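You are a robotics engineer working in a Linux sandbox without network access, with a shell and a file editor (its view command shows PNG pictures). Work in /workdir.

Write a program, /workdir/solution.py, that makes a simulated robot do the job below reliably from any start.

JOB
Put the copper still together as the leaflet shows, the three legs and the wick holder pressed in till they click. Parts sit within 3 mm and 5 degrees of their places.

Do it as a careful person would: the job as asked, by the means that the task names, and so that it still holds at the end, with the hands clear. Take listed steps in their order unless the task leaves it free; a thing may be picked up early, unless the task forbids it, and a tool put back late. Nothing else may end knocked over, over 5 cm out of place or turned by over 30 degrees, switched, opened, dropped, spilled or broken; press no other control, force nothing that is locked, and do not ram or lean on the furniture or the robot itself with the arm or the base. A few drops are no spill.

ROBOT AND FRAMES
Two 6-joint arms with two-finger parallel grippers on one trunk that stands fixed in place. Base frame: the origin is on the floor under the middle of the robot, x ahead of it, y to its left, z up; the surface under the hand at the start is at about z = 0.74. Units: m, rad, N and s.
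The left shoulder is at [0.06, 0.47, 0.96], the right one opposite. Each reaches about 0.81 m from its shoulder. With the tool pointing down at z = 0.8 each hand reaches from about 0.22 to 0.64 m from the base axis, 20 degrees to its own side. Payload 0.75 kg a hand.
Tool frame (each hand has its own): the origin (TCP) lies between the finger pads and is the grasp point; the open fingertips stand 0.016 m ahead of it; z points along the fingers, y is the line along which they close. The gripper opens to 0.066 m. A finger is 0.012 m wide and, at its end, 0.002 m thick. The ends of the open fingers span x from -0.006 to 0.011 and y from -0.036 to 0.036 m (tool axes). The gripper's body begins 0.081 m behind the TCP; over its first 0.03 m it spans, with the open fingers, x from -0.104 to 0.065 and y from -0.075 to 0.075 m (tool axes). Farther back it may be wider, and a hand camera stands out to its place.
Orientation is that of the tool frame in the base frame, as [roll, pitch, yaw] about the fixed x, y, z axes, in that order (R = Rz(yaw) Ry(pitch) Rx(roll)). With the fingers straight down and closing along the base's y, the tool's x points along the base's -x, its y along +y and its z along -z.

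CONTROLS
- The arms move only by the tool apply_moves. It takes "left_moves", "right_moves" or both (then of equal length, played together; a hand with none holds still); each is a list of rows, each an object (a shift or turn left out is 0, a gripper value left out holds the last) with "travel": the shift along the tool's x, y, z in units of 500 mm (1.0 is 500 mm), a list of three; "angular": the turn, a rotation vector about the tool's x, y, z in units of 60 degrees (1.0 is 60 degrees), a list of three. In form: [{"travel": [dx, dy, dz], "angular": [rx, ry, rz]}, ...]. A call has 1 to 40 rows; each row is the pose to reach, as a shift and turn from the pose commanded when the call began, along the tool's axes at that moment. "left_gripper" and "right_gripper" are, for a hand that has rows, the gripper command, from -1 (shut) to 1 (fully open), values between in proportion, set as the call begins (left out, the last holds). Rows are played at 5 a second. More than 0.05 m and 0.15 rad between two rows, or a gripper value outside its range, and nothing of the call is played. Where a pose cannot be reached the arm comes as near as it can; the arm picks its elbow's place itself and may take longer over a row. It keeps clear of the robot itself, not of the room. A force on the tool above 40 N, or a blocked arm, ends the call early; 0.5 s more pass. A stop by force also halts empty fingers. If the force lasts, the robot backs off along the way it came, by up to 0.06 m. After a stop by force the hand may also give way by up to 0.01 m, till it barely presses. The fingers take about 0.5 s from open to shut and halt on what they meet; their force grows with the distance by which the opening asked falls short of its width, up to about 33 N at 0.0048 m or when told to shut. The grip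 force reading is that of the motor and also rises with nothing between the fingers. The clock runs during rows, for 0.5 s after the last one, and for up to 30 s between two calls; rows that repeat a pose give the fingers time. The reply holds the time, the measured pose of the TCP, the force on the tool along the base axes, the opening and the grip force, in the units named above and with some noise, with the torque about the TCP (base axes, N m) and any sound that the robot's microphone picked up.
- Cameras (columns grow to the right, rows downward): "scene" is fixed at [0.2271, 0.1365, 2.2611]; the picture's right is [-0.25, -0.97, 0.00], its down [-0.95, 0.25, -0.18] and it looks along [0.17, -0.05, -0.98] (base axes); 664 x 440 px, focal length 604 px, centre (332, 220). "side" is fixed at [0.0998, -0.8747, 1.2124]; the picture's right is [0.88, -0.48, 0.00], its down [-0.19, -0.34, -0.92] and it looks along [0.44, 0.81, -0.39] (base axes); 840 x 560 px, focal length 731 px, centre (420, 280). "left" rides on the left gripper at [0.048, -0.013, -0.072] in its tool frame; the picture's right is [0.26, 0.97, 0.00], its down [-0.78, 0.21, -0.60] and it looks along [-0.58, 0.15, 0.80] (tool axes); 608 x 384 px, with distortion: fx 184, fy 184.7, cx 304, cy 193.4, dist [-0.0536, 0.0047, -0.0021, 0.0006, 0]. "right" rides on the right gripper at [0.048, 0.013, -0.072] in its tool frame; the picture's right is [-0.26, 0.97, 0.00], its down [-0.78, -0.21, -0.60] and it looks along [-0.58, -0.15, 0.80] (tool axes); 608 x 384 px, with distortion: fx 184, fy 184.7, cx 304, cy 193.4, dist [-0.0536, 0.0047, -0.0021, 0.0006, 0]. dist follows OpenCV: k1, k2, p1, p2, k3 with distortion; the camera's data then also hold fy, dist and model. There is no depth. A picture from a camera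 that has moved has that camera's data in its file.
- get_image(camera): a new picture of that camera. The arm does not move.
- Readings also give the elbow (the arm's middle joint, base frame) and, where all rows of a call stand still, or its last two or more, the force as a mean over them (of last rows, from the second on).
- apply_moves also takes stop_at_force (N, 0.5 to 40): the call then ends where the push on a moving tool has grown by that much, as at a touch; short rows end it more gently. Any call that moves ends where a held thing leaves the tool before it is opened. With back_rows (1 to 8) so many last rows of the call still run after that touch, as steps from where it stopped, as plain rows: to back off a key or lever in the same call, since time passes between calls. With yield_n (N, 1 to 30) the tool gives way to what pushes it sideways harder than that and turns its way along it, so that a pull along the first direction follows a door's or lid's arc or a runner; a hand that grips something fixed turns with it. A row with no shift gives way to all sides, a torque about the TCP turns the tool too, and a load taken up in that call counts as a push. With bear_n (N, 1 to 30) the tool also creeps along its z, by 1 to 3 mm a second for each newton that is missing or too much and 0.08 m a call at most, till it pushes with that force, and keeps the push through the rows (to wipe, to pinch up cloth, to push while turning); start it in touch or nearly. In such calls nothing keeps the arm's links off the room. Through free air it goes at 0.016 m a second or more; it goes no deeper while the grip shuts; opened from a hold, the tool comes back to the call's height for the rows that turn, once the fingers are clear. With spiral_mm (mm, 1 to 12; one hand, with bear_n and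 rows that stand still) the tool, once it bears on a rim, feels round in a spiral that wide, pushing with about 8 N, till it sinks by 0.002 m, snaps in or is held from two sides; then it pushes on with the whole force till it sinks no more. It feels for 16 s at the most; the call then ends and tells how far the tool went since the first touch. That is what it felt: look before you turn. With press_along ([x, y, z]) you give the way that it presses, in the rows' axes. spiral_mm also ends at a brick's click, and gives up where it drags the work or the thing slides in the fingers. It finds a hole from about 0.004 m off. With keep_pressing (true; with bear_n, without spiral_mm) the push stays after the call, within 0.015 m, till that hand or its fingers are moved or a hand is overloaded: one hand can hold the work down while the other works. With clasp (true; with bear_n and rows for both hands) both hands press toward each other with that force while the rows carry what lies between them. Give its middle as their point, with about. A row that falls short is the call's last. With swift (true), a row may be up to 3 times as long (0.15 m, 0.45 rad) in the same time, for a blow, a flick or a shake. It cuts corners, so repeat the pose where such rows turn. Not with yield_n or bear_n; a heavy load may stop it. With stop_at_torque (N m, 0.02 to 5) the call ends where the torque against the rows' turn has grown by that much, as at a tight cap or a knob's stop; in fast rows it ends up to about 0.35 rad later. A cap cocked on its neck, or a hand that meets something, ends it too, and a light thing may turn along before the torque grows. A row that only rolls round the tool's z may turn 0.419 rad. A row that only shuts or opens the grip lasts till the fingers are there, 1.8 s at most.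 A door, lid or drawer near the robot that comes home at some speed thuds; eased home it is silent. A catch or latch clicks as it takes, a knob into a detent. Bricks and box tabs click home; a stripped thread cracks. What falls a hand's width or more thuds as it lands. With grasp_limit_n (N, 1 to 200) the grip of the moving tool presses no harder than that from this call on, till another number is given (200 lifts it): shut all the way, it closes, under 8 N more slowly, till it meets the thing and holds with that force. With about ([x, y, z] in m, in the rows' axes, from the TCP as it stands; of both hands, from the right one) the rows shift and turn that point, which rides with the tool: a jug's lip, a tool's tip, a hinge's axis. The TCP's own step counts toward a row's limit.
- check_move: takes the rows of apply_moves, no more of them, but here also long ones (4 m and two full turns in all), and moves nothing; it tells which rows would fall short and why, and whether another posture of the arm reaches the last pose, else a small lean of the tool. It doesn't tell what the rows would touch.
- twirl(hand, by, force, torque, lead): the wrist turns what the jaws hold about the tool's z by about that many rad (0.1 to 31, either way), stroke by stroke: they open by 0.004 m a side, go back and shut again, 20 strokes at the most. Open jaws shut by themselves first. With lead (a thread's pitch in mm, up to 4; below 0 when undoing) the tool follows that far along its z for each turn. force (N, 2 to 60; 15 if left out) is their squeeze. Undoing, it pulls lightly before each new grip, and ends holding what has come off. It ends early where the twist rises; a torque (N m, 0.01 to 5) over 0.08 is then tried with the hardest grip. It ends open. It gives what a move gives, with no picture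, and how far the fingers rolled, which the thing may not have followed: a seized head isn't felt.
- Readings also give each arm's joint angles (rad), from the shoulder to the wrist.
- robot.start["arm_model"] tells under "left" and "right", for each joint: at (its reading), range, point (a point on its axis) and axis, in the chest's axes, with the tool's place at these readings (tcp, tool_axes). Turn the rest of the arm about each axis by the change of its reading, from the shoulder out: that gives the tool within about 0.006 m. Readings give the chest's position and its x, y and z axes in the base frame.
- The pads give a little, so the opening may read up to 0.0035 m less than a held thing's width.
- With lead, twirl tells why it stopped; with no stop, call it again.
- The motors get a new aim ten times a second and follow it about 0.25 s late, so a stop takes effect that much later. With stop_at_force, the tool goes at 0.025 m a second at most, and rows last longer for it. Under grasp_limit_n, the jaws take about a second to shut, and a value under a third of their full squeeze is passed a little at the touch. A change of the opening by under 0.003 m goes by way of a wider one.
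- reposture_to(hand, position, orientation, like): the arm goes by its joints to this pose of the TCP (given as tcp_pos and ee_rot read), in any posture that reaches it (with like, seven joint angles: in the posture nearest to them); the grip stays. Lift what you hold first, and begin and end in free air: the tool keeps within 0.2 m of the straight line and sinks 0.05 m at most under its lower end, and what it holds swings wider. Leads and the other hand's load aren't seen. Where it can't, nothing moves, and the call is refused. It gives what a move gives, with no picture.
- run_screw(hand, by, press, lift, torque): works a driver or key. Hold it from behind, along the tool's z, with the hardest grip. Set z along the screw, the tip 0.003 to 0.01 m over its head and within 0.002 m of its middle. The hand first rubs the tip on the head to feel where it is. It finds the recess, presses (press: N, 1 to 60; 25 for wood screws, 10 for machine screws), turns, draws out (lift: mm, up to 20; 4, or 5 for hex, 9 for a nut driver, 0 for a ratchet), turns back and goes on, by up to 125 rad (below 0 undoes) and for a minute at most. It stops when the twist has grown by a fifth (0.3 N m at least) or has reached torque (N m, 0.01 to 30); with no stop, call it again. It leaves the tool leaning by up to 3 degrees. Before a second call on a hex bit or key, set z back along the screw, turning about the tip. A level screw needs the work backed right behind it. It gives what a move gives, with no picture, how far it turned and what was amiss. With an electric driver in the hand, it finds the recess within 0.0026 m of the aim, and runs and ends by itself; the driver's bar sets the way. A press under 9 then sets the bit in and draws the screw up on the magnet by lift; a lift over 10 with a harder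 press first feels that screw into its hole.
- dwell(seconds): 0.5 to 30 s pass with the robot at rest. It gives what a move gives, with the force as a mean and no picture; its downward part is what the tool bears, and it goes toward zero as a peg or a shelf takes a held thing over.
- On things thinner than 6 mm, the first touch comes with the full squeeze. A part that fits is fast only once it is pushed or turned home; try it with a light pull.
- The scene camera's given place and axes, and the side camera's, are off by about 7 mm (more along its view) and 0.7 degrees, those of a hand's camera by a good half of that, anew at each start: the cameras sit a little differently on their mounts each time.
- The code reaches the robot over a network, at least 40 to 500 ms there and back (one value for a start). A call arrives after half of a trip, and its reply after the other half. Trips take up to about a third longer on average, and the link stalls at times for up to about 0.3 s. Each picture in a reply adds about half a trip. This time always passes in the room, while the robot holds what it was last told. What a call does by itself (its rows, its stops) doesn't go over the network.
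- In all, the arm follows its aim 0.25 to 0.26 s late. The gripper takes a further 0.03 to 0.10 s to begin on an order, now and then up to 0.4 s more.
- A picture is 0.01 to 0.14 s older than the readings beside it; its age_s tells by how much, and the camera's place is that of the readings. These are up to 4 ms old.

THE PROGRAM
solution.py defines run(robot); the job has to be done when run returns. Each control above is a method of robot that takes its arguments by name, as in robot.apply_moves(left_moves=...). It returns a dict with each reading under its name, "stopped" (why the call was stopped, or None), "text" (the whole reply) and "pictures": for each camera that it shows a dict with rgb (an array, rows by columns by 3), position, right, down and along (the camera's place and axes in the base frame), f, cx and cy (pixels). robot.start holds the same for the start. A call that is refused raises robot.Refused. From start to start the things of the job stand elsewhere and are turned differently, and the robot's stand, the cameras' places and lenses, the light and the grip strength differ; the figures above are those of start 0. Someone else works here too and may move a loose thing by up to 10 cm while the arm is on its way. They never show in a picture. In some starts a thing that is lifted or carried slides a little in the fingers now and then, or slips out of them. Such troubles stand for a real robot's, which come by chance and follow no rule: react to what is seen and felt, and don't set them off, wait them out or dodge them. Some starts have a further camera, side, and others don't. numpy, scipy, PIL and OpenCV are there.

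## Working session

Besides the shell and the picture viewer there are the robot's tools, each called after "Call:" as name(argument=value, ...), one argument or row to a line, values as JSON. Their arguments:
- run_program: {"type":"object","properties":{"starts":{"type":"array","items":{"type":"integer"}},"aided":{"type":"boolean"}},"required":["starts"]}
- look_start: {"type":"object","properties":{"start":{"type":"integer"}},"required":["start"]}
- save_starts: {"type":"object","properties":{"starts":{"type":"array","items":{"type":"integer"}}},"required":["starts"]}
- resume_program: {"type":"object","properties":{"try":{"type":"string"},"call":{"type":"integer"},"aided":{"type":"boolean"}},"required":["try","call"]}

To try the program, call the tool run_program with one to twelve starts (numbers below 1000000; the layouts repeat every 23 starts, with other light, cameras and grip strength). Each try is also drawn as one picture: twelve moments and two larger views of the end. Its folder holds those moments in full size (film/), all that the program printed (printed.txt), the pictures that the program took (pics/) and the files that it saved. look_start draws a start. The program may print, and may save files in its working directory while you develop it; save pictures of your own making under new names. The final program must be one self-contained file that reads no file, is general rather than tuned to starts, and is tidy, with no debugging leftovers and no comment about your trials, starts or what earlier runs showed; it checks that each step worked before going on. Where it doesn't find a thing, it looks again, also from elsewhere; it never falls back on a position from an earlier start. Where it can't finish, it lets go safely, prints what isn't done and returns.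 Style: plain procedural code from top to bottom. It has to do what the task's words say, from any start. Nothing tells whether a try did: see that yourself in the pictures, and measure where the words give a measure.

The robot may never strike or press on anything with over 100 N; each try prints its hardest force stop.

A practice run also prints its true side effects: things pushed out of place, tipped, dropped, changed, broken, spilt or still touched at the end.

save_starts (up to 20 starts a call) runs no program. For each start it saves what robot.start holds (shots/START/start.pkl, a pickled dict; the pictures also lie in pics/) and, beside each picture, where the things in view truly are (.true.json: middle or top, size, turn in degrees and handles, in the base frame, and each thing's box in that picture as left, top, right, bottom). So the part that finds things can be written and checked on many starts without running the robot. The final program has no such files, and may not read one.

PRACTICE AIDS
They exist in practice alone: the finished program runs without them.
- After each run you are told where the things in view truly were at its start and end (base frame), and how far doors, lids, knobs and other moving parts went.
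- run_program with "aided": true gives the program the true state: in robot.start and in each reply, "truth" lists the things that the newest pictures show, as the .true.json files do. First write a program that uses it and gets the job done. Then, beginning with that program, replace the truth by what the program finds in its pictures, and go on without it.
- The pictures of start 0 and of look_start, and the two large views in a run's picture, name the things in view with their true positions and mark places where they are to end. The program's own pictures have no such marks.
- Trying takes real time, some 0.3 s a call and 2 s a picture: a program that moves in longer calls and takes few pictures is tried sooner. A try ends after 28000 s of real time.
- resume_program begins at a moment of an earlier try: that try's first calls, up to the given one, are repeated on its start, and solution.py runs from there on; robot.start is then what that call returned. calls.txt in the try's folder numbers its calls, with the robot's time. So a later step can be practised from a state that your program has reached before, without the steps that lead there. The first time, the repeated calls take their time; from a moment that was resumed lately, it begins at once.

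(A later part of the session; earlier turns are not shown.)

Call:
run_program(
  starts=[48,60,62,65,53,56,59,66],
  aided=true,
)

```text
start 48: the program ran to its end; ended at 1144 s after 643 calls; force stops 0; side effects: none; picture: runs/019_start48/film.png
truly, at the start (base frame, m): still base middle [0.547, 0.089, 0.827], turned -77.0 degrees; spirit burner middle [0.693, 0.37, 0.759], turned -41.0 degrees; pot ring middle [0.375, 0.462, 0.759], turned -90.0 degrees; copper pot middle [0.325, 0.33, 0.783], turned -78.0 degrees; herb grid middle [0.398, 0.222, 0.753], turned 95.0 degrees; herb column middle [0.345, 0.126, 0.763], turned 15.0 degrees; onion head middle [0.502, -0.132, 0.774], turned -89.0 degrees; catch bottle middle [0.693, -0.181, 0.77], turned 160.0 degrees; porcelain funnel middle [0.416, -0.372, 0.758], turned 67.0 degrees; cooler bracket middle [0.356, -0.064, 0.76], turned 29.0 degrees; cooling pot middle [0.508, -0.362, 0.779], turned 74.0 degrees; cooling coil middle [0.339, -0.287, 0.792], turned -109.0 degrees; swan neck pipe middle [0.583, -0.219, 0.787], turned -89.0 degrees; thermometer middle [0.399, 0.557, 0.751], turned 33.0 degrees; wick holder middle [0.555, 0.451, 0.762], turned -7.0 degrees; stand leg middle [0.59, 0.495, 0.793], turned -90.0 degrees
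truly, at the end (base frame, m): still base middle [0.547, 0.089, 0.827], turned -77.0 degrees; spirit burner middle [0.529, 0.152, 0.777], turned -55.0 degrees; pot ring middle [0.529, 0.152, 0.833], turned -77.0 degrees; copper pot middle [0.53, 0.151, 0.862], turned -85.0 degrees; herb grid middle [0.53, 0.151, 0.894], turned 78.0 degrees; herb column middle [0.53, 0.151, 0.91], turned 28.0 degrees; onion head middle [0.53, 0.151, 0.95], turned -56.0 degrees; catch bottle middle [0.562, 0.01, 0.788], turned 143.0 degrees; porcelain funnel middle [0.562, 0.011, 0.822], turned 21.0 degrees; cooler bracket middle [0.574, 0.013, 0.896], turned -77.0 degrees; cooling pot middle [0.562, 0.011, 0.884], turned 9.0 degrees; cooling coil middle [0.562, 0.01, 0.903], turned 14.0 degrees; swan neck pipe middle [0.545, 0.08, 0.973], turned -78.0 degrees; thermometer middle [0.53, 0.151, 1.007], turned -93.0 degrees; wick holder middle [0.529, 0.152, 0.802], turned -22.0 degrees; stand leg middle [0.516, 0.11, 0.796], turned -177.0 degrees
calls 643 pics 271 cpu 301 wall 1636 mem 412

start 60: the program ran to its end; ended at 1723 s after 781 calls; force stops 0; side effects: none; picture: runs/019_start60/film.png
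truly, at the start (base frame, m): still base middle [0.527, -0.003, 0.827], turned 115.0 degrees; spirit burner middle [0.435, 0.199, 0.767], turned 160.0 degrees; pot ring middle [0.355, 0.36, 0.759], turned -90.0 degrees; copper pot middle [0.335, 0.036, 0.775], turned 162.0 degrees; herb grid middle [0.673, 0.291, 0.753], turned 80.0 degrees; herb column middle [0.317, 0.228, 0.771], turned 76.0 degrees; onion head middle [0.468, -0.238, 0.774], turned 126.0 degrees; catch bottle middle [0.326, -0.477, 0.758], turned 3.0 degrees; porcelain funnel middle [0.369, -0.058, 0.758], turned 91.0 degrees; cooler bracket middle [0.311, -0.208, 0.764], turned 87.0 degrees; cooling pot middle [0.497, -0.458, 0.779], turned 50.0 degrees; cooling coil middle [0.748, -0.259, 0.784], turned 176.0 degrees; swan neck pipe middle [0.595, -0.305, 0.787], turned -90.0 degrees; thermometer middle [0.705, 0.367, 0.751], turned 2.0 degrees; wick holder middle [0.613, 0.334, 0.754], turned -126.0 degrees; stand leg middle [0.57, 0.393, 0.793], turned -90.0 degrees
truly, at the end (base frame, m): still base middle [0.527, -0.003, 0.827], turned 115.0 degrees; spirit burner middle [0.559, -0.061, 0.777], turned -126.0 degrees; pot ring middle [0.559, -0.061, 0.833], turned -5.0 degrees; copper pot middle [0.559, -0.06, 0.862], turned 145.0 degrees; herb grid middle [0.56, -0.06, 0.894], turned 92.0 degrees; herb column middle [0.559, -0.06, 0.91], turned 178.0 degrees; onion head middle [0.56, -0.06, 0.95], turned 110.0 degrees; catch bottle middle [0.497, 0.07, 0.788], turned -14.0 degrees; porcelain funnel middle [0.498, 0.069, 0.822], turned 34.0 degrees; cooler bracket middle [0.485, 0.065, 0.896], turned 115.0 degrees; cooling pot middle [0.496, 0.071, 0.884], turned -58.0 degrees;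 cooling coil middle [0.497, 0.071, 0.903], turned -164.0 degrees; swan neck pipe middle [0.529, 0.006, 0.973], turned 116.0 degrees; thermometer middle [0.56, -0.059, 1.007], turned -3.0 degrees; wick holder middle [0.558, -0.061, 0.802], turned -94.0 degrees; stand leg middle [0.562, -0.017, 0.796], turned -71.0 degrees
calls 781 pics 323 cpu 423 wall 2129 mem 379

start 62: the program ran to its end; ended at 3142 s after 1917 calls; force stops 0; side effects: none; picture: runs/019_start62/film.png
truly, at the start (base frame, m): still base middle [0.567, 0.015, 0.827], turned -92.0 degrees; spirit burner middle [0.782, 0.31, 0.759], turned -76.0 degrees; pot ring middle [0.425, 0.362, 0.759], turned -90.0 degrees; copper pot middle [0.485, 0.226, 0.783], turned 116.0 degrees; herb grid middle [0.399, 0.122, 0.753], turned 179.0 degrees; herb column middle [0.36, 0.023, 0.763], turned -106.0 degrees; onion head middle [0.618, -0.481, 0.766], turned 121.0 degrees; catch bottle middle [0.397, -0.426, 0.778], turned -91.0 degrees; porcelain funnel middle [0.325, -0.281, 0.758], turned 83.0 degrees; cooler bracket middle [0.419, -0.201, 0.763], turned 168.0 degrees; cooling pot middle [0.497, -0.471, 0.779], turned -110.0 degrees; cooling coil middle [0.52, -0.187, 0.792], turned -35.0 degrees; swan neck pipe middle [0.635, -0.3, 0.787], turned -89.0 degrees; thermometer middle [0.676, 0.166, 0.751], turned 85.0 degrees; wick holder middle [0.649, 0.458, 0.754], turned -138.0 degrees; stand leg middle [0.64, 0.395, 0.793], turned -90.0 degrees
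truly, at the end (base frame, m): still base middle [0.564, 0.017, 0.827], turned -92.0 degrees; spirit burner middle [0.563, 0.082, 0.777], turned -48.0 degrees; pot ring middle [0.563, 0.082, 0.833], turned -92.0 degrees; copper pot middle [0.564, 0.082, 0.862], turned 104.0 degrees; herb grid middle [0.565, 0.081, 0.894], turned 68.0 degrees; herb column middle [0.564, 0.081, 0.91], turned -88.0 degrees; onion head middle [0.565, 0.082, 0.95], turned 90.0 degrees; catch bottle middle [0.557, -0.063, 0.788], turned -36.0 degrees; porcelain funnel middle [0.558, -0.062, 0.822], turned 132.0 degrees; cooler bracket middle [0.571, -0.063, 0.897], turned -92.0 degrees; cooling pot middle [0.559, -0.063, 0.897], turned -71.0 degrees; cooling coil middle [0.402, -0.002, 0.784], turned -73.0 degrees; swan neck pipe middle [0.727, -0.293, 0.748], turned -109.0 degrees; thermometer middle [0.676, 0.166, 0.751], turned 85.0 degrees; wick holder middle [0.562, 0.082, 0.803], turned -129.0 degrees; stand leg middle [0.539, 0.045, 0.796], turned -122.0 degrees
Not in place: coil, pipe, thermometer
calls 1917 pics 912 cpu 683 wall 4182 mem 435

start 65: the program ran to its end; ended at 1347 s after 685 calls; force stops 0; side effects: none; picture: runs/019_start65/film.png
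truly, at the start (base frame, m): still base middle [0.534, 0.035, 0.827], turned -96.0 degrees; spirit burner middle [0.512, 0.477, 0.767], turned 43.0 degrees; pot ring middle [0.383, 0.43, 0.759], turned -93.0 degrees; copper pot middle [0.31, 0.302, 0.783], turned 164.0 degrees; herb grid middle [0.472, 0.277, 0.761], turned 44.0 degrees; herb column middle [0.395, 0.144, 0.763], turned -81.0 degrees; onion head middle [0.319, 0.052, 0.766], turned -65.0 degrees; catch bottle middle [0.659, -0.192, 0.77], turned 14.0 degrees; porcelain funnel middle [0.38, -0.297, 0.766], turned 153.0 degrees; cooler bracket middle [0.37, -0.071, 0.755], turned -57.0 degrees; cooling pot middle [0.508, -0.276, 0.787], turned -173.0 degrees; cooling coil middle [0.327, -0.396, 0.789], turned -41.0 degrees; swan neck pipe middle [0.595, -0.255, 0.787], turned -90.0 degrees; thermometer middle [0.573, 0.226, 0.752], turned -176.0 degrees; wick holder middle [0.676, 0.331, 0.754], turned 167.0 degrees; stand leg middle [0.599, 0.45, 0.793], turned -93.0 degrees
truly, at the end (base frame, m): still base middle [0.535, 0.035, 0.827], turned -96.0 degrees; spirit burner middle [0.537, 0.101, 0.777], turned 8.0 degrees; pot ring middle [0.538, 0.1, 0.833], turned 144.0 degrees; copper pot middle [0.539, 0.099, 0.862], turned 168.0 degrees; herb grid middle [0.54, 0.099, 0.894], turned 43.0 degrees; herb column middle [0.539, 0.099, 0.91], turned -72.0 degrees; onion head middle [0.54, 0.099, 0.95], turned -42.0 degrees; catch bottle middle [0.523, -0.044, 0.788], turned 29.0 degrees; porcelain funnel middle [0.523, -0.043, 0.822], turned 139.0 degrees; cooler bracket middle [0.536, -0.045, 0.896], turned -96.0 degrees; cooling pot middle [0.524, -0.044, 0.884], turned -141.0 degrees;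 cooling coil middle [0.523, -0.044, 0.903], turned 62.0 degrees; swan neck pipe middle [0.531, 0.027, 0.973], turned -97.0 degrees; thermometer middle [0.54, 0.099, 1.007], turned -176.0 degrees; wick holder middle [0.537, 0.101, 0.802], turned 89.0 degrees; stand leg middle [0.512, 0.065, 0.796], turned -145.0 degrees
calls 685 pics 285 cpu 347 wall 1813 mem 409

start 53: the program ran to its end; ended at 1233 s after 742 calls; force stops 0; side effects: none; picture: runs/019_start53/film.png
truly, at the start (base frame, m): still base middle [0.522, -0.07, 0.827], turned -88.0 degrees; spirit burner middle [0.496, 0.294, 0.767], turned 117.0 degrees; pot ring middle [0.381, 0.323, 0.759], turned -92.0 degrees; copper pot middle [0.365, 0.039, 0.775], turned -146.0 degrees; herb grid middle [0.695, 0.364, 0.753], turned -68.0 degrees; herb column middle [0.335, -0.094, 0.763], turned -105.0 degrees; onion head middle [0.413, -0.543, 0.766], turned 173.0 degrees; catch bottle middle [0.358, -0.379, 0.778], turned 167.0 degrees; porcelain funnel middle [0.539, -0.311, 0.766], turned 177.0 degrees; cooler bracket middle [0.294, -0.267, 0.761], turned 24.0 degrees; cooling pot middle [0.519, -0.512, 0.779], turned 63.0 degrees; cooling coil middle [0.394, -0.18, 0.784], turned -88.0 degrees; swan neck pipe middle [0.595, -0.355, 0.787], turned -90.0 degrees; thermometer middle [0.518, 0.111, 0.751], turned 29.0 degrees; wick holder middle [0.658, 0.244, 0.751], turned -163.0 degrees; stand leg middle [0.597, 0.349, 0.793], turned -92.0 degrees
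truly, at the end (base frame, m): still base middle [0.521, -0.069, 0.827], turned -88.0 degrees; spirit burner middle [0.515, -0.004, 0.777], turned 120.0 degrees; pot ring middle [0.516, -0.004, 0.833], turned -88.0 degrees; copper pot middle [0.517, -0.004, 0.862], turned -164.0 degrees; herb grid middle [0.518, -0.004, 0.894], turned -105.0 degrees; herb column middle [0.517, -0.005, 0.91], turned -92.0 degrees; onion head middle [0.517, -0.004, 0.95], turned -65.0 degrees; catch bottle middle [0.52, -0.149, 0.788], turned 129.0 degrees; porcelain funnel middle [0.52, -0.148, 0.822], turned -151.0 degrees; cooler bracket middle [0.533, -0.149, 0.896], turned -88.0 degrees; cooling pot middle [0.52, -0.149, 0.884], turned 106.0 degrees; cooling coil middle [0.52, -0.148, 0.903], turned -123.0 degrees; swan neck pipe middle [0.519, -0.076, 0.973], turned -89.0 degrees; thermometer middle [0.518, -0.004, 1.007], turned 73.0 degrees; wick holder middle [0.515, -0.004, 0.802], turned -79.0 degrees; stand leg middle [0.494, -0.043, 0.796], turned -125.0 degrees
calls 742 pics 315 cpu 393 wall 1861 mem 389

start 56: the program ran to its end; ended at 1115 s after 368 calls; force stops 0; side effects: still leg0 on the floor; still leg1 on the floor; picture: runs/019_start56/film.png
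truly, at the start (base frame, m): still base middle [0.403, 0.005, 0.827], turned 6.0 degrees; spirit burner middle [0.653, 0.45, 0.759], turned -90.0 degrees; pot ring middle [0.325, 0.412, 0.759], turned -90.0 degrees; copper pot middle [0.533, 0.158, 0.775], turned 55.0 degrees; herb grid middle [0.32, 0.286, 0.761], turned 58.0 degrees; herb column middle [0.287, 0.143, 0.763], turned -89.0 degrees; onion head middle [0.65, -0.222, 0.766], turned 121.0 degrees; catch bottle middle [0.383, -0.356, 0.778], turned 2.0 degrees; porcelain funnel middle [0.276, -0.311, 0.766], turned -101.0 degrees; cooler bracket middle [0.313, -0.227, 0.763], turned -80.0 degrees; cooling pot middle [0.505, -0.424, 0.779], turned -34.0 degrees; cooling coil middle [0.445, -0.282, 0.792], turned -90.0 degrees; swan neck pipe middle [0.525, -0.283, 0.787], turned -90.0 degrees; thermometer middle [0.391, 0.29, 0.759], turned 6.0 degrees; wick holder middle [0.578, 0.068, 0.754], turned -77.0 degrees; stand leg middle [0.54, 0.445, 0.793], turned -90.0 degrees
truly, at the end (base frame, m): still base middle [0.403, 0.005, 0.827], turned 6.0 degrees; spirit burner middle [0.701, 0.472, 0.759], turned -138.0 degrees; pot ring middle [0.419, 0.482, 0.759], turned -78.0 degrees; copper pot middle [0.533, 0.158, 0.775], turned 55.0 degrees; herb grid middle [0.44, 0.36, 0.761], turned 70.0 degrees; herb column middle [0.287, 0.143, 0.763], turned -89.0 degrees; onion head middle [0.65, -0.222, 0.766], turned 121.0 degrees; catch bottle middle [0.383, -0.356, 0.778], turned 2.0 degrees; porcelain funnel middle [0.276, -0.311, 0.766], turned -101.0 degrees; cooler bracket middle [0.313, -0.227, 0.763], turned -80.0 degrees; cooling pot middle [0.505, -0.424, 0.779], turned -34.0 degrees; cooling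 coil middle [0.445, -0.282, 0.792], turned -90.0 degrees; swan neck pipe middle [0.525, -0.283, 0.787], turned -90.0 degrees; thermometer middle [0.504, 0.37, 0.757], turned -3.0 degrees; wick holder middle [0.578, 0.068, 0.754], turned -77.0 degrees; stand leg middle [0.477, 0.852, 0.008], turned -141.0 degrees
Not in place: burner, wick holder, first leg, second leg, third leg, ring, pot, grid, column, onion head, bottle, funnel, bracket, cooling pot, coil, pipe, thermometer
calls 368 pics 176 cpu 436 wall 1494 mem 528

start 59: the program ran to its end; ended at 1493 s after 742 calls; force stops 0; side effects: none; picture: runs/019_start59/film.png
truly, at the start (base frame, m): still base middle [0.565, 0.0, 0.827], turned -90.0 degrees; spirit burner middle [0.469, 0.195, 0.767], turned 16.0 degrees; pot ring middle [0.4, 0.338, 0.759], turned -86.0 degrees; copper pot middle [0.412, -0.049, 0.775], turned -71.0 degrees; herb grid middle [0.423, 0.095, 0.753], turned 142.0 degrees; herb column middle [0.554, 0.279, 0.771], turned 112.0 degrees; onion head middle [0.344, -0.329, 0.772], turned -138.0 degrees; catch bottle middle [0.487, -0.502, 0.77], turned 150.0 degrees; porcelain funnel middle [0.589, -0.244, 0.766], turned 14.0 degrees; cooler bracket middle [0.461, -0.214, 0.763], turned 60.0 degrees; cooling pot middle [0.553, -0.337, 0.785], turned 35.0 degrees; cooling coil middle [0.32, -0.162, 0.784], turned -24.0 degrees; swan neck pipe middle [0.645, -0.305, 0.787], turned -90.0 degrees; thermometer middle [0.718, 0.379, 0.751], turned 38.0 degrees; wick holder middle [0.719, 0.292, 0.754], turned 153.0 degrees; stand leg middle [0.612, 0.386, 0.793], turned -86.0 degrees
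truly, at the end (base frame, m): still base middle [0.565, 0.0, 0.827], turned -90.0 degrees; spirit burner middle [0.561, 0.066, 0.777], turned 28.0 degrees; pot ring middle [0.562, 0.065, 0.833], turned -90.0 degrees; copper pot middle [0.562, 0.064, 0.862], turned -51.0 degrees; herb grid middle [0.562, 0.064, 0.894], turned 122.0 degrees; herb column middle [0.562, 0.065, 0.91], turned 92.0 degrees; onion head middle [0.562, 0.065, 0.95], turned 49.0 degrees; catch bottle middle [0.561, -0.08, 0.788], turned 145.0 degrees; porcelain funnel middle [0.56, -0.08, 0.822], turned 15.0 degrees; cooler bracket middle [0.575, -0.08, 0.896], turned -90.0 degrees; cooling pot middle [0.563, -0.079, 0.884], turned 23.0 degrees; cooling coil middle [0.563, -0.079, 0.903], turned -75.0 degrees; swan neck pipe middle [0.562, -0.007, 0.973], turned -90.0 degrees; thermometer middle [0.562, 0.066, 1.007], turned -7.0 degrees; wick holder middle [0.56, 0.066, 0.802], turned 43.0 degrees; stand leg middle [0.539, 0.027, 0.796], turned -119.0 degrees
calls 742 pics 314 cpu 417 wall 2007 mem 455

start 66: the program ran to its end; ended at 1295 s after 764 calls; force stops 0; side effects: none; picture: runs/019_start66/film.png
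truly, at the start (base frame, m): still base middle [0.521, 0.116, 0.827], turned -102.0 degrees; spirit burner middle [0.749, 0.398, 0.759], turned 121.0 degrees; pot ring middle [0.391, 0.482, 0.759], turned -91.0 degrees; copper pot middle [0.33, 0.084, 0.775], turned -22.0 degrees; herb grid middle [0.351, 0.2, 0.753], turned 41.0 degrees; herb column middle [0.509, 0.396, 0.771], turned -83.0 degrees; onion head middle [0.349, -0.278, 0.774], turned -99.0 degrees; catch bottle middle [0.312, -0.037, 0.77], turned 110.0 degrees; porcelain funnel middle [0.367, -0.205, 0.766], turned 109.0 degrees; cooler bracket middle [0.389, -0.12, 0.763], turned 88.0 degrees; cooling pot middle [0.5, -0.2, 0.787], turned 167.0 degrees; cooling coil middle [0.391, -0.425, 0.784], turned 135.0 degrees; swan neck pipe middle [0.601, -0.204, 0.787], turned -91.0 degrees; thermometer middle [0.381, 0.282, 0.755], turned 1.0 degrees; wick holder middle [0.473, 0.336, 0.762], turned -84.0 degrees; stand leg middle [0.606, 0.512, 0.793], turned -91.0 degrees
truly, at the end (base frame, m): still base middle [0.522, 0.115, 0.827], turned -103.0 degrees; spirit burner middle [0.533, 0.18, 0.777], turned 111.0 degrees; pot ring middle [0.532, 0.18, 0.833], turned -103.0 degrees; copper pot middle [0.533, 0.18, 0.862], turned -3.0 degrees; herb grid middle [0.533, 0.179, 0.894], turned 46.0 degrees; herb column middle [0.533, 0.18, 0.91], turned -107.0 degrees; onion head middle [0.533, 0.179, 0.95], turned -73.0 degrees; catch bottle middle [0.501, 0.038, 0.788], turned 126.0 degrees; porcelain funnel middle [0.501, 0.036, 0.822], turned 166.0 degrees; cooler bracket middle [0.514, 0.035, 0.896], turned -103.0 degrees; cooling pot middle [0.501, 0.037, 0.884], turned -125.0 degrees; cooling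 coil middle [0.502, 0.037, 0.903], turned -46.0 degrees; swan neck pipe middle [0.517, 0.108, 0.973], turned -103.0 degrees; thermometer middle [0.533, 0.178, 1.007], turned 135.0 degrees; wick holder middle [0.533, 0.179, 0.802], turned -146.0 degrees; stand leg middle [0.502, 0.147, 0.796], turned -84.0 degrees
calls 764 pics 335 cpu 349 wall 1812 mem 418
```

```bash
cd /workdir; cat tools/tr.sh; tools/tr.sh 019_start56 "." 200 | grep -v "^.*REPLY" | head -150
```

```text
#!/bin/bash
# tr.sh RUN [grep pattern] : filtered trace
d=$(ls -d /workdir/runs/*$1 | tail -1); grep -E "${2:-.}" $d/trace.txt | sed 's/  */ /g; s/\[ /[/g; s/ \]/]/g; s/\.0*\([] ]\)/\1/g' | cut -c1-${3:-170} | uniq
[5 p2 25s] tour left {'base': 0.23, 'leaflet': 0.66, 'right tray': 0.19}
[7 p3 32s] recognise base 21 0.7
[9 p4 42s] tour left {'base': 0.29, 'leaflet': 0.41}
[11 p5 47s] tour left {'leaflet': 0.06}
[13 p6 50s] tour left {'leaflet': 0.28}
[15 p7 54s] tour left {'base': 0.49, 'leaflet': 0.3}
[17 p8 59s] tour left {'base': 0.22, 'leaflet': 0.27, 'right tray': 0.21}
[19 p9 64s] recognise base 21 0.7
[21 p10 76s] tour left {'base': 0.28, 'leaflet': 0.41, 'right tray': 0.34}
[23 p11 82s] recognise base 20 0.7
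[26 p12 95s] tour right {'base': 0.81, 'leaflet': 0.41, 'right tray': 0.63}
[28 p13 100s] tour right {'base': 0.63, 'leaflet': 0.46, 'right tray': 0.54}
[30 p14 107s] tour right {'leaflet': 0.31, 'right tray': 0.4}
[32 p15 112s] tour right {'base': 0.56, 'leaflet': 0.41, 'right tray': 0.42}
[34 p16 115s] tour right {'base': 0.68, 'leaflet': 0.41, 'right tray': 0.47}
[36 p17 121s] tour right {'base': 0.68, 'leaflet': 0.47, 'right tray': 0.68}
[38 p18 125s] tour right {'base': 0.7, 'leaflet': 0.41, 'right tray': 0.43}
[40 p19 132s] recognise left tray -63 0.11
[40 p19 132s] recognise right tray 93 0.56
[40 p19 132s] recognise pipe 119 0.53
[40 p19 132s] recognise ring -11 0.25
[40 p19 132s] recognise first leg -17 0.16
[40 p19 132s] recognise second leg -17 0.16
[40 p19 132s] recognise third leg -17 0.16
[40 p19 132s] recognise bracket 86 0.62
[40 p19 132s] recognise coil 112 0.59
[40 p19 132s] recognise cooling pot 147 0.63
[40 p19 132s] recognise pot 67 0.37
[40 p19 132s] recognise column 20 0.38
[40 p19 132s] recognise onion head 63 0.46
[40 p19 132s] recognise bottle 86 0.55
[40 p19 132s] recognise burner 11 0.28
[40 p19 132s] recognise grid 20 0.31
[40 p19 132s] recognise funnel 28 0.56
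[40 p19 132s] recognise thermometer 25 0.3
[40 p19 132s] recognise wick holder 19 0.35
[40 p19 132s] examine burner 19.57 [320 282.9 775.4] 15
[46 p22 174s] recognise burner 27 0.48
[46 p22 174s] examine wick holder 17.59 [585.9 63.2 736.9] 15
[52 p25 196s] recognise wick holder 13 0.39
[55 p26 208s] examine wick holder 0.8 [520.9 67.6 762.4] 1
[61 p29 226s] recognise wick holder 18 0.43
[63 p30 245s] examine first leg 5.96 [344.1 364.2 744.7] 1
[69 p33 259s] recognise first leg -1 0.26
[69 p33 259s] examine first leg 3.65 [292.8 347.7 803.2] 1
[75 p36 270s] recognise first leg 5 0.26
[75 p36 270s] examine first leg 3.1 [376.5 394 740.9] 1
[81 p39 282s] recognise first leg -6 0.17
[81 p39 282s] examine first leg 3.07 [300 350.1 745] 1
[87 p42 295s] recognise first leg -14 0.14
[87 p42 295s] examine first leg 1.73 [285.3 422.4 740.3] 1
[93 p45 307s] recognise first leg -6 0.28
[123 p59 396s] examine second leg 1.48 [285.5 405.6 743.2] 15
[129 p62 427s] recognise second leg -11 0.16
[132 p63 435s] examine second leg 6.18 [344.6 364.1 744.9] 1
[138 p66 448s] recognise second leg -13 0.17
[138 p66 448s] examine second leg 3.81 [292.8 348 803.7] 1
[144 p69 459s] recognise second leg 1 0.27
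[144 p69 459s] examine second leg 2.85 [376 393.5 740.7] 1
[150 p72 471s] recognise second leg -4 0.16
[150 p72 471s] examine second leg 1.78 [304.2 344.9 752.1] 1
[156 p75 484s] recognise second leg -19 0.16
[189 p90 592s] examine third leg 4.95 [362.5 373.3 739.8] 1
[195 p93 605s] recognise third leg -21 0.19
[195 p93 605s] examine third leg 2.77 [301.7 350.7 745.1] 1
[201 p96 618s] recognise third leg -10 0.19
[201 p96 618s] examine third leg 2.29 [382.1 410.5 744.8] 1
[207 p99 632s] recognise third leg -21 0.15
[207 p99 632s] examine third leg 1.34 [283.7 412 740.7] 1
[213 p102 644s] recognise third leg -4 0.26
[213 p102 644s] examine third leg 0.96 [362.1 379.3 826.6] 1
[219 p105 656s] recognise third leg -17 0.09
[234 p112 696s] examine third leg 5.03 [552.9 449.4 742.8] 8
[240 p115 713s] recognise third leg -1 0.31
[255 p122 756s] examine third leg 1.67 [554.8 450.5 828.9] 15
[260 p125 772s] recognise third leg -6 0.28
[263 p126 785s] examine ring 17.69 [332.2 413.3 739.2] 1
[269 p129 798s] recognise ring -12 0.29
[299 p143 881s] examine grid 0.66 [840.6 427.4 767.1] 15
[303 p146 901s] recognise grid 16 0.48
[303 p146 901s] examine thermometer 2.33 [699.2 -170.3 755.8] 15
[309 p149 924s] recognise thermometer 12 0.24
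[312 p150 940s] examine thermometer 3.58 [377.2 272.1 739.3] 1
[318 p153 955s] recognise thermometer 10 0.33
[318 p153 955s] examine thermometer 2.48 [670.2 459.8 755] 1
[324 p156 968s] recognise thermometer -7 0.21
[324 p156 968s] examine thermometer 1.24 [290.8 -150.6 754.1] 1
[330 p159 987s] recognise thermometer 1 0.31
[345 p166 1024s] examine thermometer 5.91 [456.7 367 741.3] 8
[351 p169 1042s] recognise thermometer 11 0.39
[366 p176 1082s] STEP burner
[366 p176 1082s] plan burner left -inf False
[366 p176 1082s] STEP burner
[366 p176 1082s] plan burner left -inf False
[366 p176 1082s] STEP burner
[366 p176 1082s] plan burner left -inf False
[366 p176 1082s] STEP burner
[366 p176 1082s] plan burner left -inf False
[366 p176 1082s] STEP burner
[366 p176 1082s] plan burner left -inf False
[366 p176 1082s] STEP burner
[366 p176 1082s] plan burner left -inf False
[366 p176 1082s] STEP burner
[366 p176 1082s] plan burner left -inf False
[366 p176 1082s] STEP burner
[366 p176 1082s] plan burner left -inf False
[366 p176 1082s] STEP burner
[366 p176 1082s] plan burner left -inf False
[366 p176 1082s] STEP burner
[366 p176 1082s] plan burner left -inf False
[366 p176 1082s] STEP burner
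[366 p176 1082s] plan burner left -inf False
[366 p176 1082s] STEP burner
[366 p176 1082s] plan burner left -inf False
```

View /workdir/runs/019_start56/film.png

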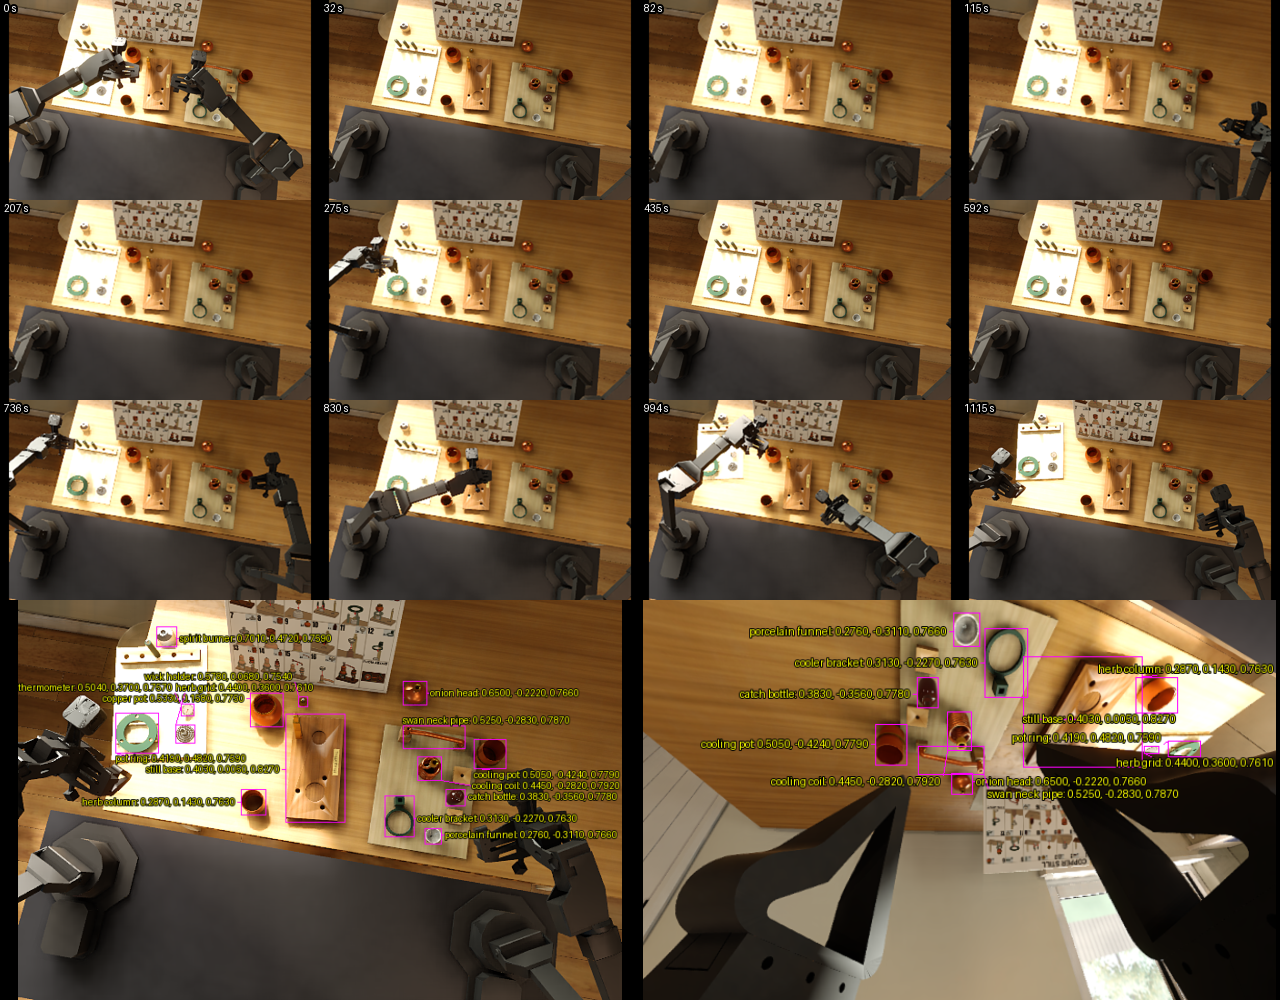

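```bash
cd /workdir; cat tools/v.py; ls runs/019_start56/pics | head -50; cat src/e_find.py
```

```text
# v.py RUN[:name[:size_mm]] pics...  (a-b ranges; negative = before fit)
from core import *
a=sys.argv[1].split(':');R=readlog(a[0]);ims=[];lab=[]
ids=[j for x in sys.argv[2:] for j in (range(int(x.split('-')[0]),int(x.split('-')[1])+1) if '-' in x[1:] else [int(x)])]
for i in ids:
    v=atpic(R,abs(i),i>0);lab.append(f"{i} {v['eye'][0]}")
    ims.append(drawn(v) if len(a)<2 else drawn(v,scale=400,box=(centre(a[1]),float(a[2] if len(a)>2 else 130)*MM)))
mont(ims,(3 if len(ims)>4 else 2) if len(a)<2 else 4,'v/a.png',608 if len(a)<2 else 400,lab)
000_left.json
000_left.png
000_right.json
000_right.png
000_scene.json
000_scene.png
000_side.json
000_side.png
005_scene.json
005_scene.png
008_left.json
008_left.png
011_scene.json
011_scene.png
014_left.json
014_left.png
017_left.json
017_left.png
019_left.json
019_left.png
022_left.json
022_left.png
025_left.json
025_left.png
028_scene.json
028_scene.png
031_left.json
031_left.png
034_scene.json
034_scene.png
039_right.json
039_right.png
042_right.json
042_right.png
045_right.json
045_right.png
047_right.json
047_right.png
050_right.json
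050_right.png
053_right.json
053_right.png
055_right.json
055_right.png
058_scene.json
058_scene.png
061_left.json
061_left.png
063_left.json
063_left.png


# ---------------------------------------------------------------- searching pictures for a thing
# A picture is unrolled round the plumb line through its camera. A thing then looks the same all along a row,
# so one template for each row and attitude scores every place on the table.

BENCH = np.stack(np.meshgrid(np.arange(0.22, 0.86, 0.0035), np.arange(-0.68, 0.68, 0.0035)), -1).reshape(-1, 2)
DIRECTIONS, EDGE_POINTS, COLOUR_POINTS = 8, 48, 16
TEMPLATES = {}


def tinted(view):
    """Like posed, and with how each colour speaks for each material rather than for the bench."""
    shown = posed(view)
    if 'bins' not in view:
        bins, eye = colour_bins(cv2.GaussianBlur(view['rgb'], (0, 0), 0.6)), shown['T'][:3, 3]
        P = np.insert(BENCH[::13], 2, TABLE, 1)
        uv, rays = project(shown, P), unit(P - eye)
        ahead = rays @ shown['T'][:3, 2]
        free = np.isinf(cast([body for name, body in scenery(view).items() if name not in SOLIDS or name == 'leaflet'], eye, rays)[0])
        area = (free & inside(shown, uv) & (ahead > 0.35)) * np.abs(rays[:, 2] / np.maximum(ahead, 0.35)) ** 3
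        odds = np.zeros((NOTHING + 1, SHADES.shape[1]), np.float32)
        odds[:len(SHADES)] = np.clip(np.log((SHADES + 3e-5) / (colour_shares(sample(bins, uv[None]), 0.8, area) + 1e-4)) / 3, -0.7, 1)
        # Print is told by its many dark marks, so each colour has a second cell for where the picture is that busy.
        light = np.log(view['tones'][..., 0] + 12)
        busy = cv2.blur(np.float32(cv2.morphologyEx(light, cv2.MORPH_BLACKHAT, np.ones((7, 7))) > 0.15), (17, 17)) > 0.12
        view['bins'], view['odds'] = bins + np.int16(busy * odds.shape[1]), np.tile(odds, 2)
        view['odds'][PAPER] = np.r_[odds[PAPER] / 2 - 0.7, odds[PAPER] / 2 + 0.7]
    return posed(view)


def unroll(view):
    """A view's evidence for edges of each direction and for each material, by angle from the plumb line and bearing.
    Arms, leaflet and known parts are left out."""
    view = tinted(view)
    eye, step = view['T'][:3, 3], 1 / view['f'][0]
    widest = min(1.2, np.arctan((np.linalg.norm(BENCH - eye[:2], axis=1).max() + 0.1) / (eye[2] - TABLE)))
    rows, columns = 4 * int(widest / step / 4), 4 * int(np.pi / 2 * 0.75 * np.sin(widest) / step)
    down, bearing = np.arange(-2, rows + 4, 4)[:, None, None] * step, np.arange(-2.5, columns + 4, 4) * 2 * np.pi / columns
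    rays = np.sin(down) * level(bearing) - np.cos(down) * Z
    bodies = [body for name, body in scenery(view).items() if name not in FLOORS]
    hidden = np.isfinite(cast(bodies, eye, rays.reshape(-1, 3))[0]).reshape(rays.shape[:2]) | (rays @ view['T'][:3, 2] < 0.35)
    grid = cv2.resize(np.dstack([project(view, eye + rays), hidden]).astype(np.float32), None, fx=4, fy=4)[4:-4, 4:-4]
    shown = inside(view, grid[..., :2]) & (grid[..., 2] == 0)
    tones = sample(view['tones'], grid)
    a = cv2.Sobel(tones, -1, 0, 1, scale=1 / 8)
    b = cv2.Sobel(tones, -1, 1, 0) * np.float32(step * columns / 16 / np.pi / np.sin((np.arange(rows) + 0.5) * step))[:, None, None]
    aa, ab, bb = (np.einsum('ijk,ijk->ij', u, v) for u, v in ((a, a), (a, b), (b, b)))
    edges = []
    for turn in np.arange(DIRECTIONS) * np.pi / DIRECTIONS:
        c, s = np.float32([np.cos(turn), np.sin(turn)])
        across = c * c * aa + 2 * c * s * ab + s * s * bb
        edges.append(cv2.dilate(across / (across + 6 * (aa + bb - across) + 25), np.ones((3, 3))))
    clutter = 0.3 + 0.6 * cv2.blur(sum(edges) / DIRECTIONS, (15, 15))
    bins, maps = sample(view['bins'], grid), np.zeros((2, DIRECTIONS + NOTHING + 1, rows + 1, columns), np.int8)
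    for k in range(DIRECTIONS + len(SHADES)):
        layer = 60 * (np.log((edges[k] + 0.12) / clutter) if k < DIRECTIONS else view['odds'][k - DIRECTIONS][bins]) * shown
        maps[0, k, :-1], maps[1, k, :-1] = np.tile(layer[:, ::2], 2), np.tile(layer[:, 1::2], 2)
    return dict(eye=eye, step=step, columns=columns, shown=shown, maps=np.lib.stride_tricks.sliding_window_view(maps, columns // 2, 3))


def template(name, tilt, yaw, down, far):
    """Edge points and coloured points about a thing's middle, as seen from that angle off the plumb line along +x."""
    key = (name, round(tilt, 2), round(yaw, 2), round(down, 2), round(far, 2))
    if key not in TEMPLATES:
        body = SOLIDS[name], about(2, yaw) @ about(0, tilt) @ frame(-MIDDLE[name])
        eye = far * (np.cos(down) * Z - np.sin(down) * X)
        P, side = edges_of(body, eye, SIZE[name] / 14 / far)
        keep = np.flatnonzero(unhidden([body], eye, P, side, 0, 1.2 * MM / far))
        length = len(keep) * SIZE[name] / 14
        keep = keep[np.linspace(0, len(keep) - 1, EDGE_POINTS).astype(int)]
        k = np.arange(120) + 0.5
        spots = SIZE[name] * np.sqrt(k / 120)[:, None] * level(k * 2.4) @ swing(Z, unit(eye)).T
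        depth, stuff, _ = cast([body], eye, unit(spots - eye))
        hit = np.flatnonzero(np.isfinite(depth))
        hit = hit[np.linspace(0, 0.9 * (len(hit) - 1), COLOUR_POINTS).astype(int)]
        TEMPLATES[key] = np.vstack([P[keep], eye + unit(spots - eye)[hit] * depth[hit, None]]), side[keep], stuff[hit], length
    return TEMPLATES[key]


def add_scores(scores, name, sheet, tilt, places):
    """Adds one view's evidence for a thing with its middle at each place, for each of its turns about the upright."""
    step, columns, turns, to = sheet['step'], sheet['columns'], len(scores), places - sheet['eye']
    row = np.round(np.arctan2(np.hypot(to[:, 0], to[:, 1]), -to[:, 2]) / (2 * step)).astype(int)
    column = np.round(heading(to) / (4 * np.pi) * columns).astype(int) % (columns // 2)
    last = len(sheet['shown'])
    seen = np.flatnonzero((2 * row < last) & sheet['shown'][np.minimum(2 * row, last - 1), 2 * column])
    if len(seen) == 0:
        return
    rows, index = np.unique(row[seen], return_inverse=True)
    down = rows * 2 * step
    far = -np.mean(to[seen, 2]) / np.cos(down)
    sights, sight = np.unique(np.c_[np.round(down / 0.17) * 0.17, 2 ** np.round(np.log2(far))], axis=0, return_inverse=True)
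    middles = (far[:, None] * (np.sin(down)[:, None] * X - np.cos(down)[:, None] * Z))[:, None]
    ahead = np.round(heading(to[seen]) / (2 * np.pi) * turns).astype(int)
    for turn in range(turns):
        yaw = 2 * np.pi * turn / turns
        near = round(yaw / np.pi * 6) * np.pi / 6
        P, side, stuff, length = (np.array(a)[sight] for a in zip(*[template(name, tilt, near, *s) for s in sights]))
        R = rot(Z * (yaw - near))
        P, side = unit(P @ R.T + middles), side @ R.T
        round_way = level(heading(P[:, :EDGE_POINTS]) + np.pi / 2)
        across = np.arctan2(np.sum(side * round_way, 2), np.sum(side * cross(P[:, :EDGE_POINTS], round_way), 2))
        layer = np.c_[np.round(across / np.pi * DIRECTIONS).astype(int) % DIRECTIONS, DIRECTIONS + stuff]
        shift = np.round(heading(P) / (2 * np.pi) * columns).astype(int) % columns
        found = sheet['maps'][shift % 2, layer, np.minimum(np.arccos(-P[..., 2]) / step, last).astype(int), shift // 2]
        total = found[:, :EDGE_POINTS].sum(1, np.int16) + found[:, EDGE_POINTS:].sum(1, np.int16) * (EDGE_POINTS // COLOUR_POINTS)
        count = length / far / step / 2.5
        scores[(turn + ahead) % turns, seen] += total[index, column[seen]] * (count / (4 + count / 30) / 60 / EDGE_POINTS)[index]


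def ground(xy):
    """The height of the table, or of the tray or base that lies there."""
    height = np.full(np.shape(xy)[:-1], TABLE)
    for name in FLOORS:
        if name in POSE:
            corner, T = SOLIDS[name][0]['P'].max(0), world(name)
            height[np.all(np.abs((xy - T[:2, 3]) @ T[:2, :2]) < corner[:2], -1)] = TABLE + corner[2]
    return height


def rest_height(name, tilt):
    """How high a thing's middle is when it rests on a flat face with that tilt."""
    return -np.min((SKIN[name] - MIDDLE[name]) @ about(0, tilt)[2, :3])


def other_rests(name):
    """The tilts at which a part can lie: on those sides of its section's hull that are under its centre."""
    if name not in ROUND:
        return {'bracket': [np.pi], 'pipe': [np.pi / 2, -np.pi / 2]}.get(name, [])
    section = np.vstack([solid['P'] for solid in SOLIDS[name]])
    section = np.vstack([section, section * [-1, 1]])
    section = section[ConvexHull(section).vertices]
    sides = np.roll(section, -1, 0) - section
    along = np.sum(([0, SKIN[name][:, 2].mean()] - section) * unit(sides), 1)
    under = (along > 0) & (along < np.linalg.norm(sides, axis=1)) & (np.linalg.norm(sides, axis=1) > 6 * MM)
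    return [tilt for tilt in heading(sides[under]) % (2 * np.pi) if 0.5 < tilt < 3.2]


def proposals(name, sheets, tilt, spots, count):
    """The likeliest poses of a thing with that tilt, among some spots on the bench."""
    floor = np.full(len(spots), TABLE) if name not in PARTS else ground(spots)
    places = np.c_[spots, floor + (rest_height(name, tilt) if name in PARTS else MIDDLE[name][2])]
    swept = SIZE[name] * (np.sin(tilt) if name in ROUND else 1)
    turns = max(1, int(2 * np.pi * swept / (0.008 if name in PARTS else 0.011)))
    scores = np.zeros((turns, len(places)), np.float32)
    for sheet in sheets:
        add_scores(scores, name, sheet, tilt, places)
    if name == 'leaflet':
        scores[:turns // 2] = -np.inf  # it faces the robot
    best, found = scores.max(0), []
    for _ in range(count):
        k = best.argmax()
        yaw = 2 * np.pi * scores[:, k].argmax() / turns
        found.append((float(best[k]), frame(places[k]) @ about(2, yaw) @ about(0, tilt) @ frame(-MIDDLE[name])))
        best[np.linalg.norm(spots - spots[k], axis=1) < 0.02] = -np.inf
    return found


def colour_evidence(views, name):
    """How far the colours in the views speak for a thing at its pose in the model."""
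    total = 0.0
    for view in map(tinted, views):
        bodies, eye = scenery(view), view['T'][:3, 3]
        if in_sight(view, bodies, name):
            P = apply(bodies[name][1], SKIN[name][::max(1, len(SKIN[name]) // 80)] * 0.9 + MIDDLE[name] * 0.1)
            uv, rays = project(view, P), unit(P - eye)
            depth, stuff, _ = cast([bodies.pop(name)], eye, rays)
            beyond, behind, _ = cast(bodies.values(), eye, rays)
            seen = (depth < beyond) & inside(view, uv) & (rays @ view['T'][:3, 2] > 0.3)
            odds = view['odds'][:, sample(view['bins'], uv[None])[0]]
            gain = np.choose(stuff, odds) - np.maximum(np.choose(behind, odds), 0)
            count = 3 * seen.mean() * SIZE[name] / np.linalg.norm(P[0] - eye) * view['f'][0]
            total += gain[seen].sum() / max(1, seen.sum()) * count / (4 + count / 30)
    return total


def try_pose(name, T, views):
    """Fits a thing to the views from a guess. Gives the evidence for it, the share of its edges found and its pose."""
    enter(name, T, *((4, 8) if name in PARTS else ((5, 5, 0.2), (0.05, 0.05, 2))))
    result = fit(views, [name], (7, 4, 3))
    POSE[name] = T = T @ screw(result['x'][SLOT[name]])
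    evidence = result['score'] + colour_evidence(views, name)
    taken = any(np.linalg.norm(centre(part) - centre(name)) < 0.012 for part in things() if part in ROUND and part != name)
    forget(name)
    return evidence - 1000 * (taken and name in ROUND), result['match'].get(name, 0), T


def vacant(name, spots):
    """The spots where a thing could be without cutting into a known one."""
    if name.endswith('tray'):
        spots = spots[spots[:, 1] * (1 if name.startswith('left') else -1) > 0]
    for known in things() if name != 'leaflet' else ():
        P = apply(inv(world(known)), np.c_[spots, ground(spots) + 0.012])
        if name not in PARTS:
            if known not in PARTS:
                low, high = SKIN[known].min(0), SKIN[known].max(0)
                spots = spots[np.maximum(low - P, P - high)[:, :2].max(1) > (0.04 if name == 'base' else 0.09)]
        elif known in ROUND:
            girth = 0.02 if known in LEGS else 0.6 * (SIZE[known] + min(SIZE[name], 0.03))
            spots = spots[np.linalg.norm(P - MIDDLE[known], axis=1) > girth]
        elif known == 'leaflet':
            spots = spots[(np.abs(P[:, 0]) > 0.22) | (P[:, 1] < 0)]
        elif known == 'base':
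            spots = spots[distance(square(80, 48, 7.9, (0, 174), BRASS), P) > 0.012]
    return spots


def search(name, views, sheets, spots, thorough=False):
    """Looks for a thing among some spots, upright and in every way it can lean or lie. Gives trials of try_pose."""
    forget(name)
    spots, guesses = vacant(name, spots), []
    if len(spots):
        found = proposals(name, sheets, 0, spots, 4 if name in PARTS else 7)
        near = np.any([np.linalg.norm(spots - apply(T, MIDDLE[name])[:2], axis=1) < 0.02 for _, T in found], 0)
        tilts = [0.28] * (name in ROUND) + other_rests(name)
        for tilt in tilts:
            found += proposals(name, sheets, tilt, spots if thorough else spots[near], 3)
        found.sort(key=lambda proposal: -proposal[0])
        if thorough and name in ROUND:
            near = np.linalg.norm(spots - apply(found[0][1], MIDDLE[name])[:2], axis=1) < 0.02
            for tilt in np.arange(0.6, np.pi, 0.3):
                if np.abs(tilt - np.array(tilts)).min() > 0.15:
                    found += proposals(name, sheets, tilt, spots[near], 1)
            found.sort(key=lambda proposal: -proposal[0])
        for score, T in found:
            rivals = sum(np.linalg.norm(apply(T, MIDDLE[name]) - apply(G, MIDDLE[name])) < 0.025 for G in guesses)
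            likely = score > (0.3 if thorough else 0.55) * found[0][0] or len(guesses) < 2
            if likely and len(guesses) < (14 if thorough else 7) and (rivals < (5 if thorough else 2) or T[2, 2] > 0.999):
                guesses.append(T)
    return [try_pose(name, T, views) for T in guesses]


def ranked(trials):
    return sorted([*trials, (-np.inf, 0, None)], key=lambda trial: -trial[0])


def recognise(name, views, sheets, spots, guesses=(), thorough=False, enough=20):
    """Takes a thing into the model if the views show it, trying some guesses first. Gives the trials, best first."""
    trials = ranked(try_pose(name, T, views) for T in guesses)
    if trials[0][0] < 25 or trials[0][1] < 0.45:
        trials = ranked(trials + search(name, views, sheets, spots, thorough))
    evidence, match, T = trials[0]
    trace('recognise', name, round(max(evidence, -99)), round(match, 2))
    if evidence > enough and match > 0.33:
        enter(name, T, *((2, 3) if name in PARTS else ((3, 3, 0.2), (0.05, 0.05, 1))))
        accept(fit(views, [name], (3,)))
    return trials
```

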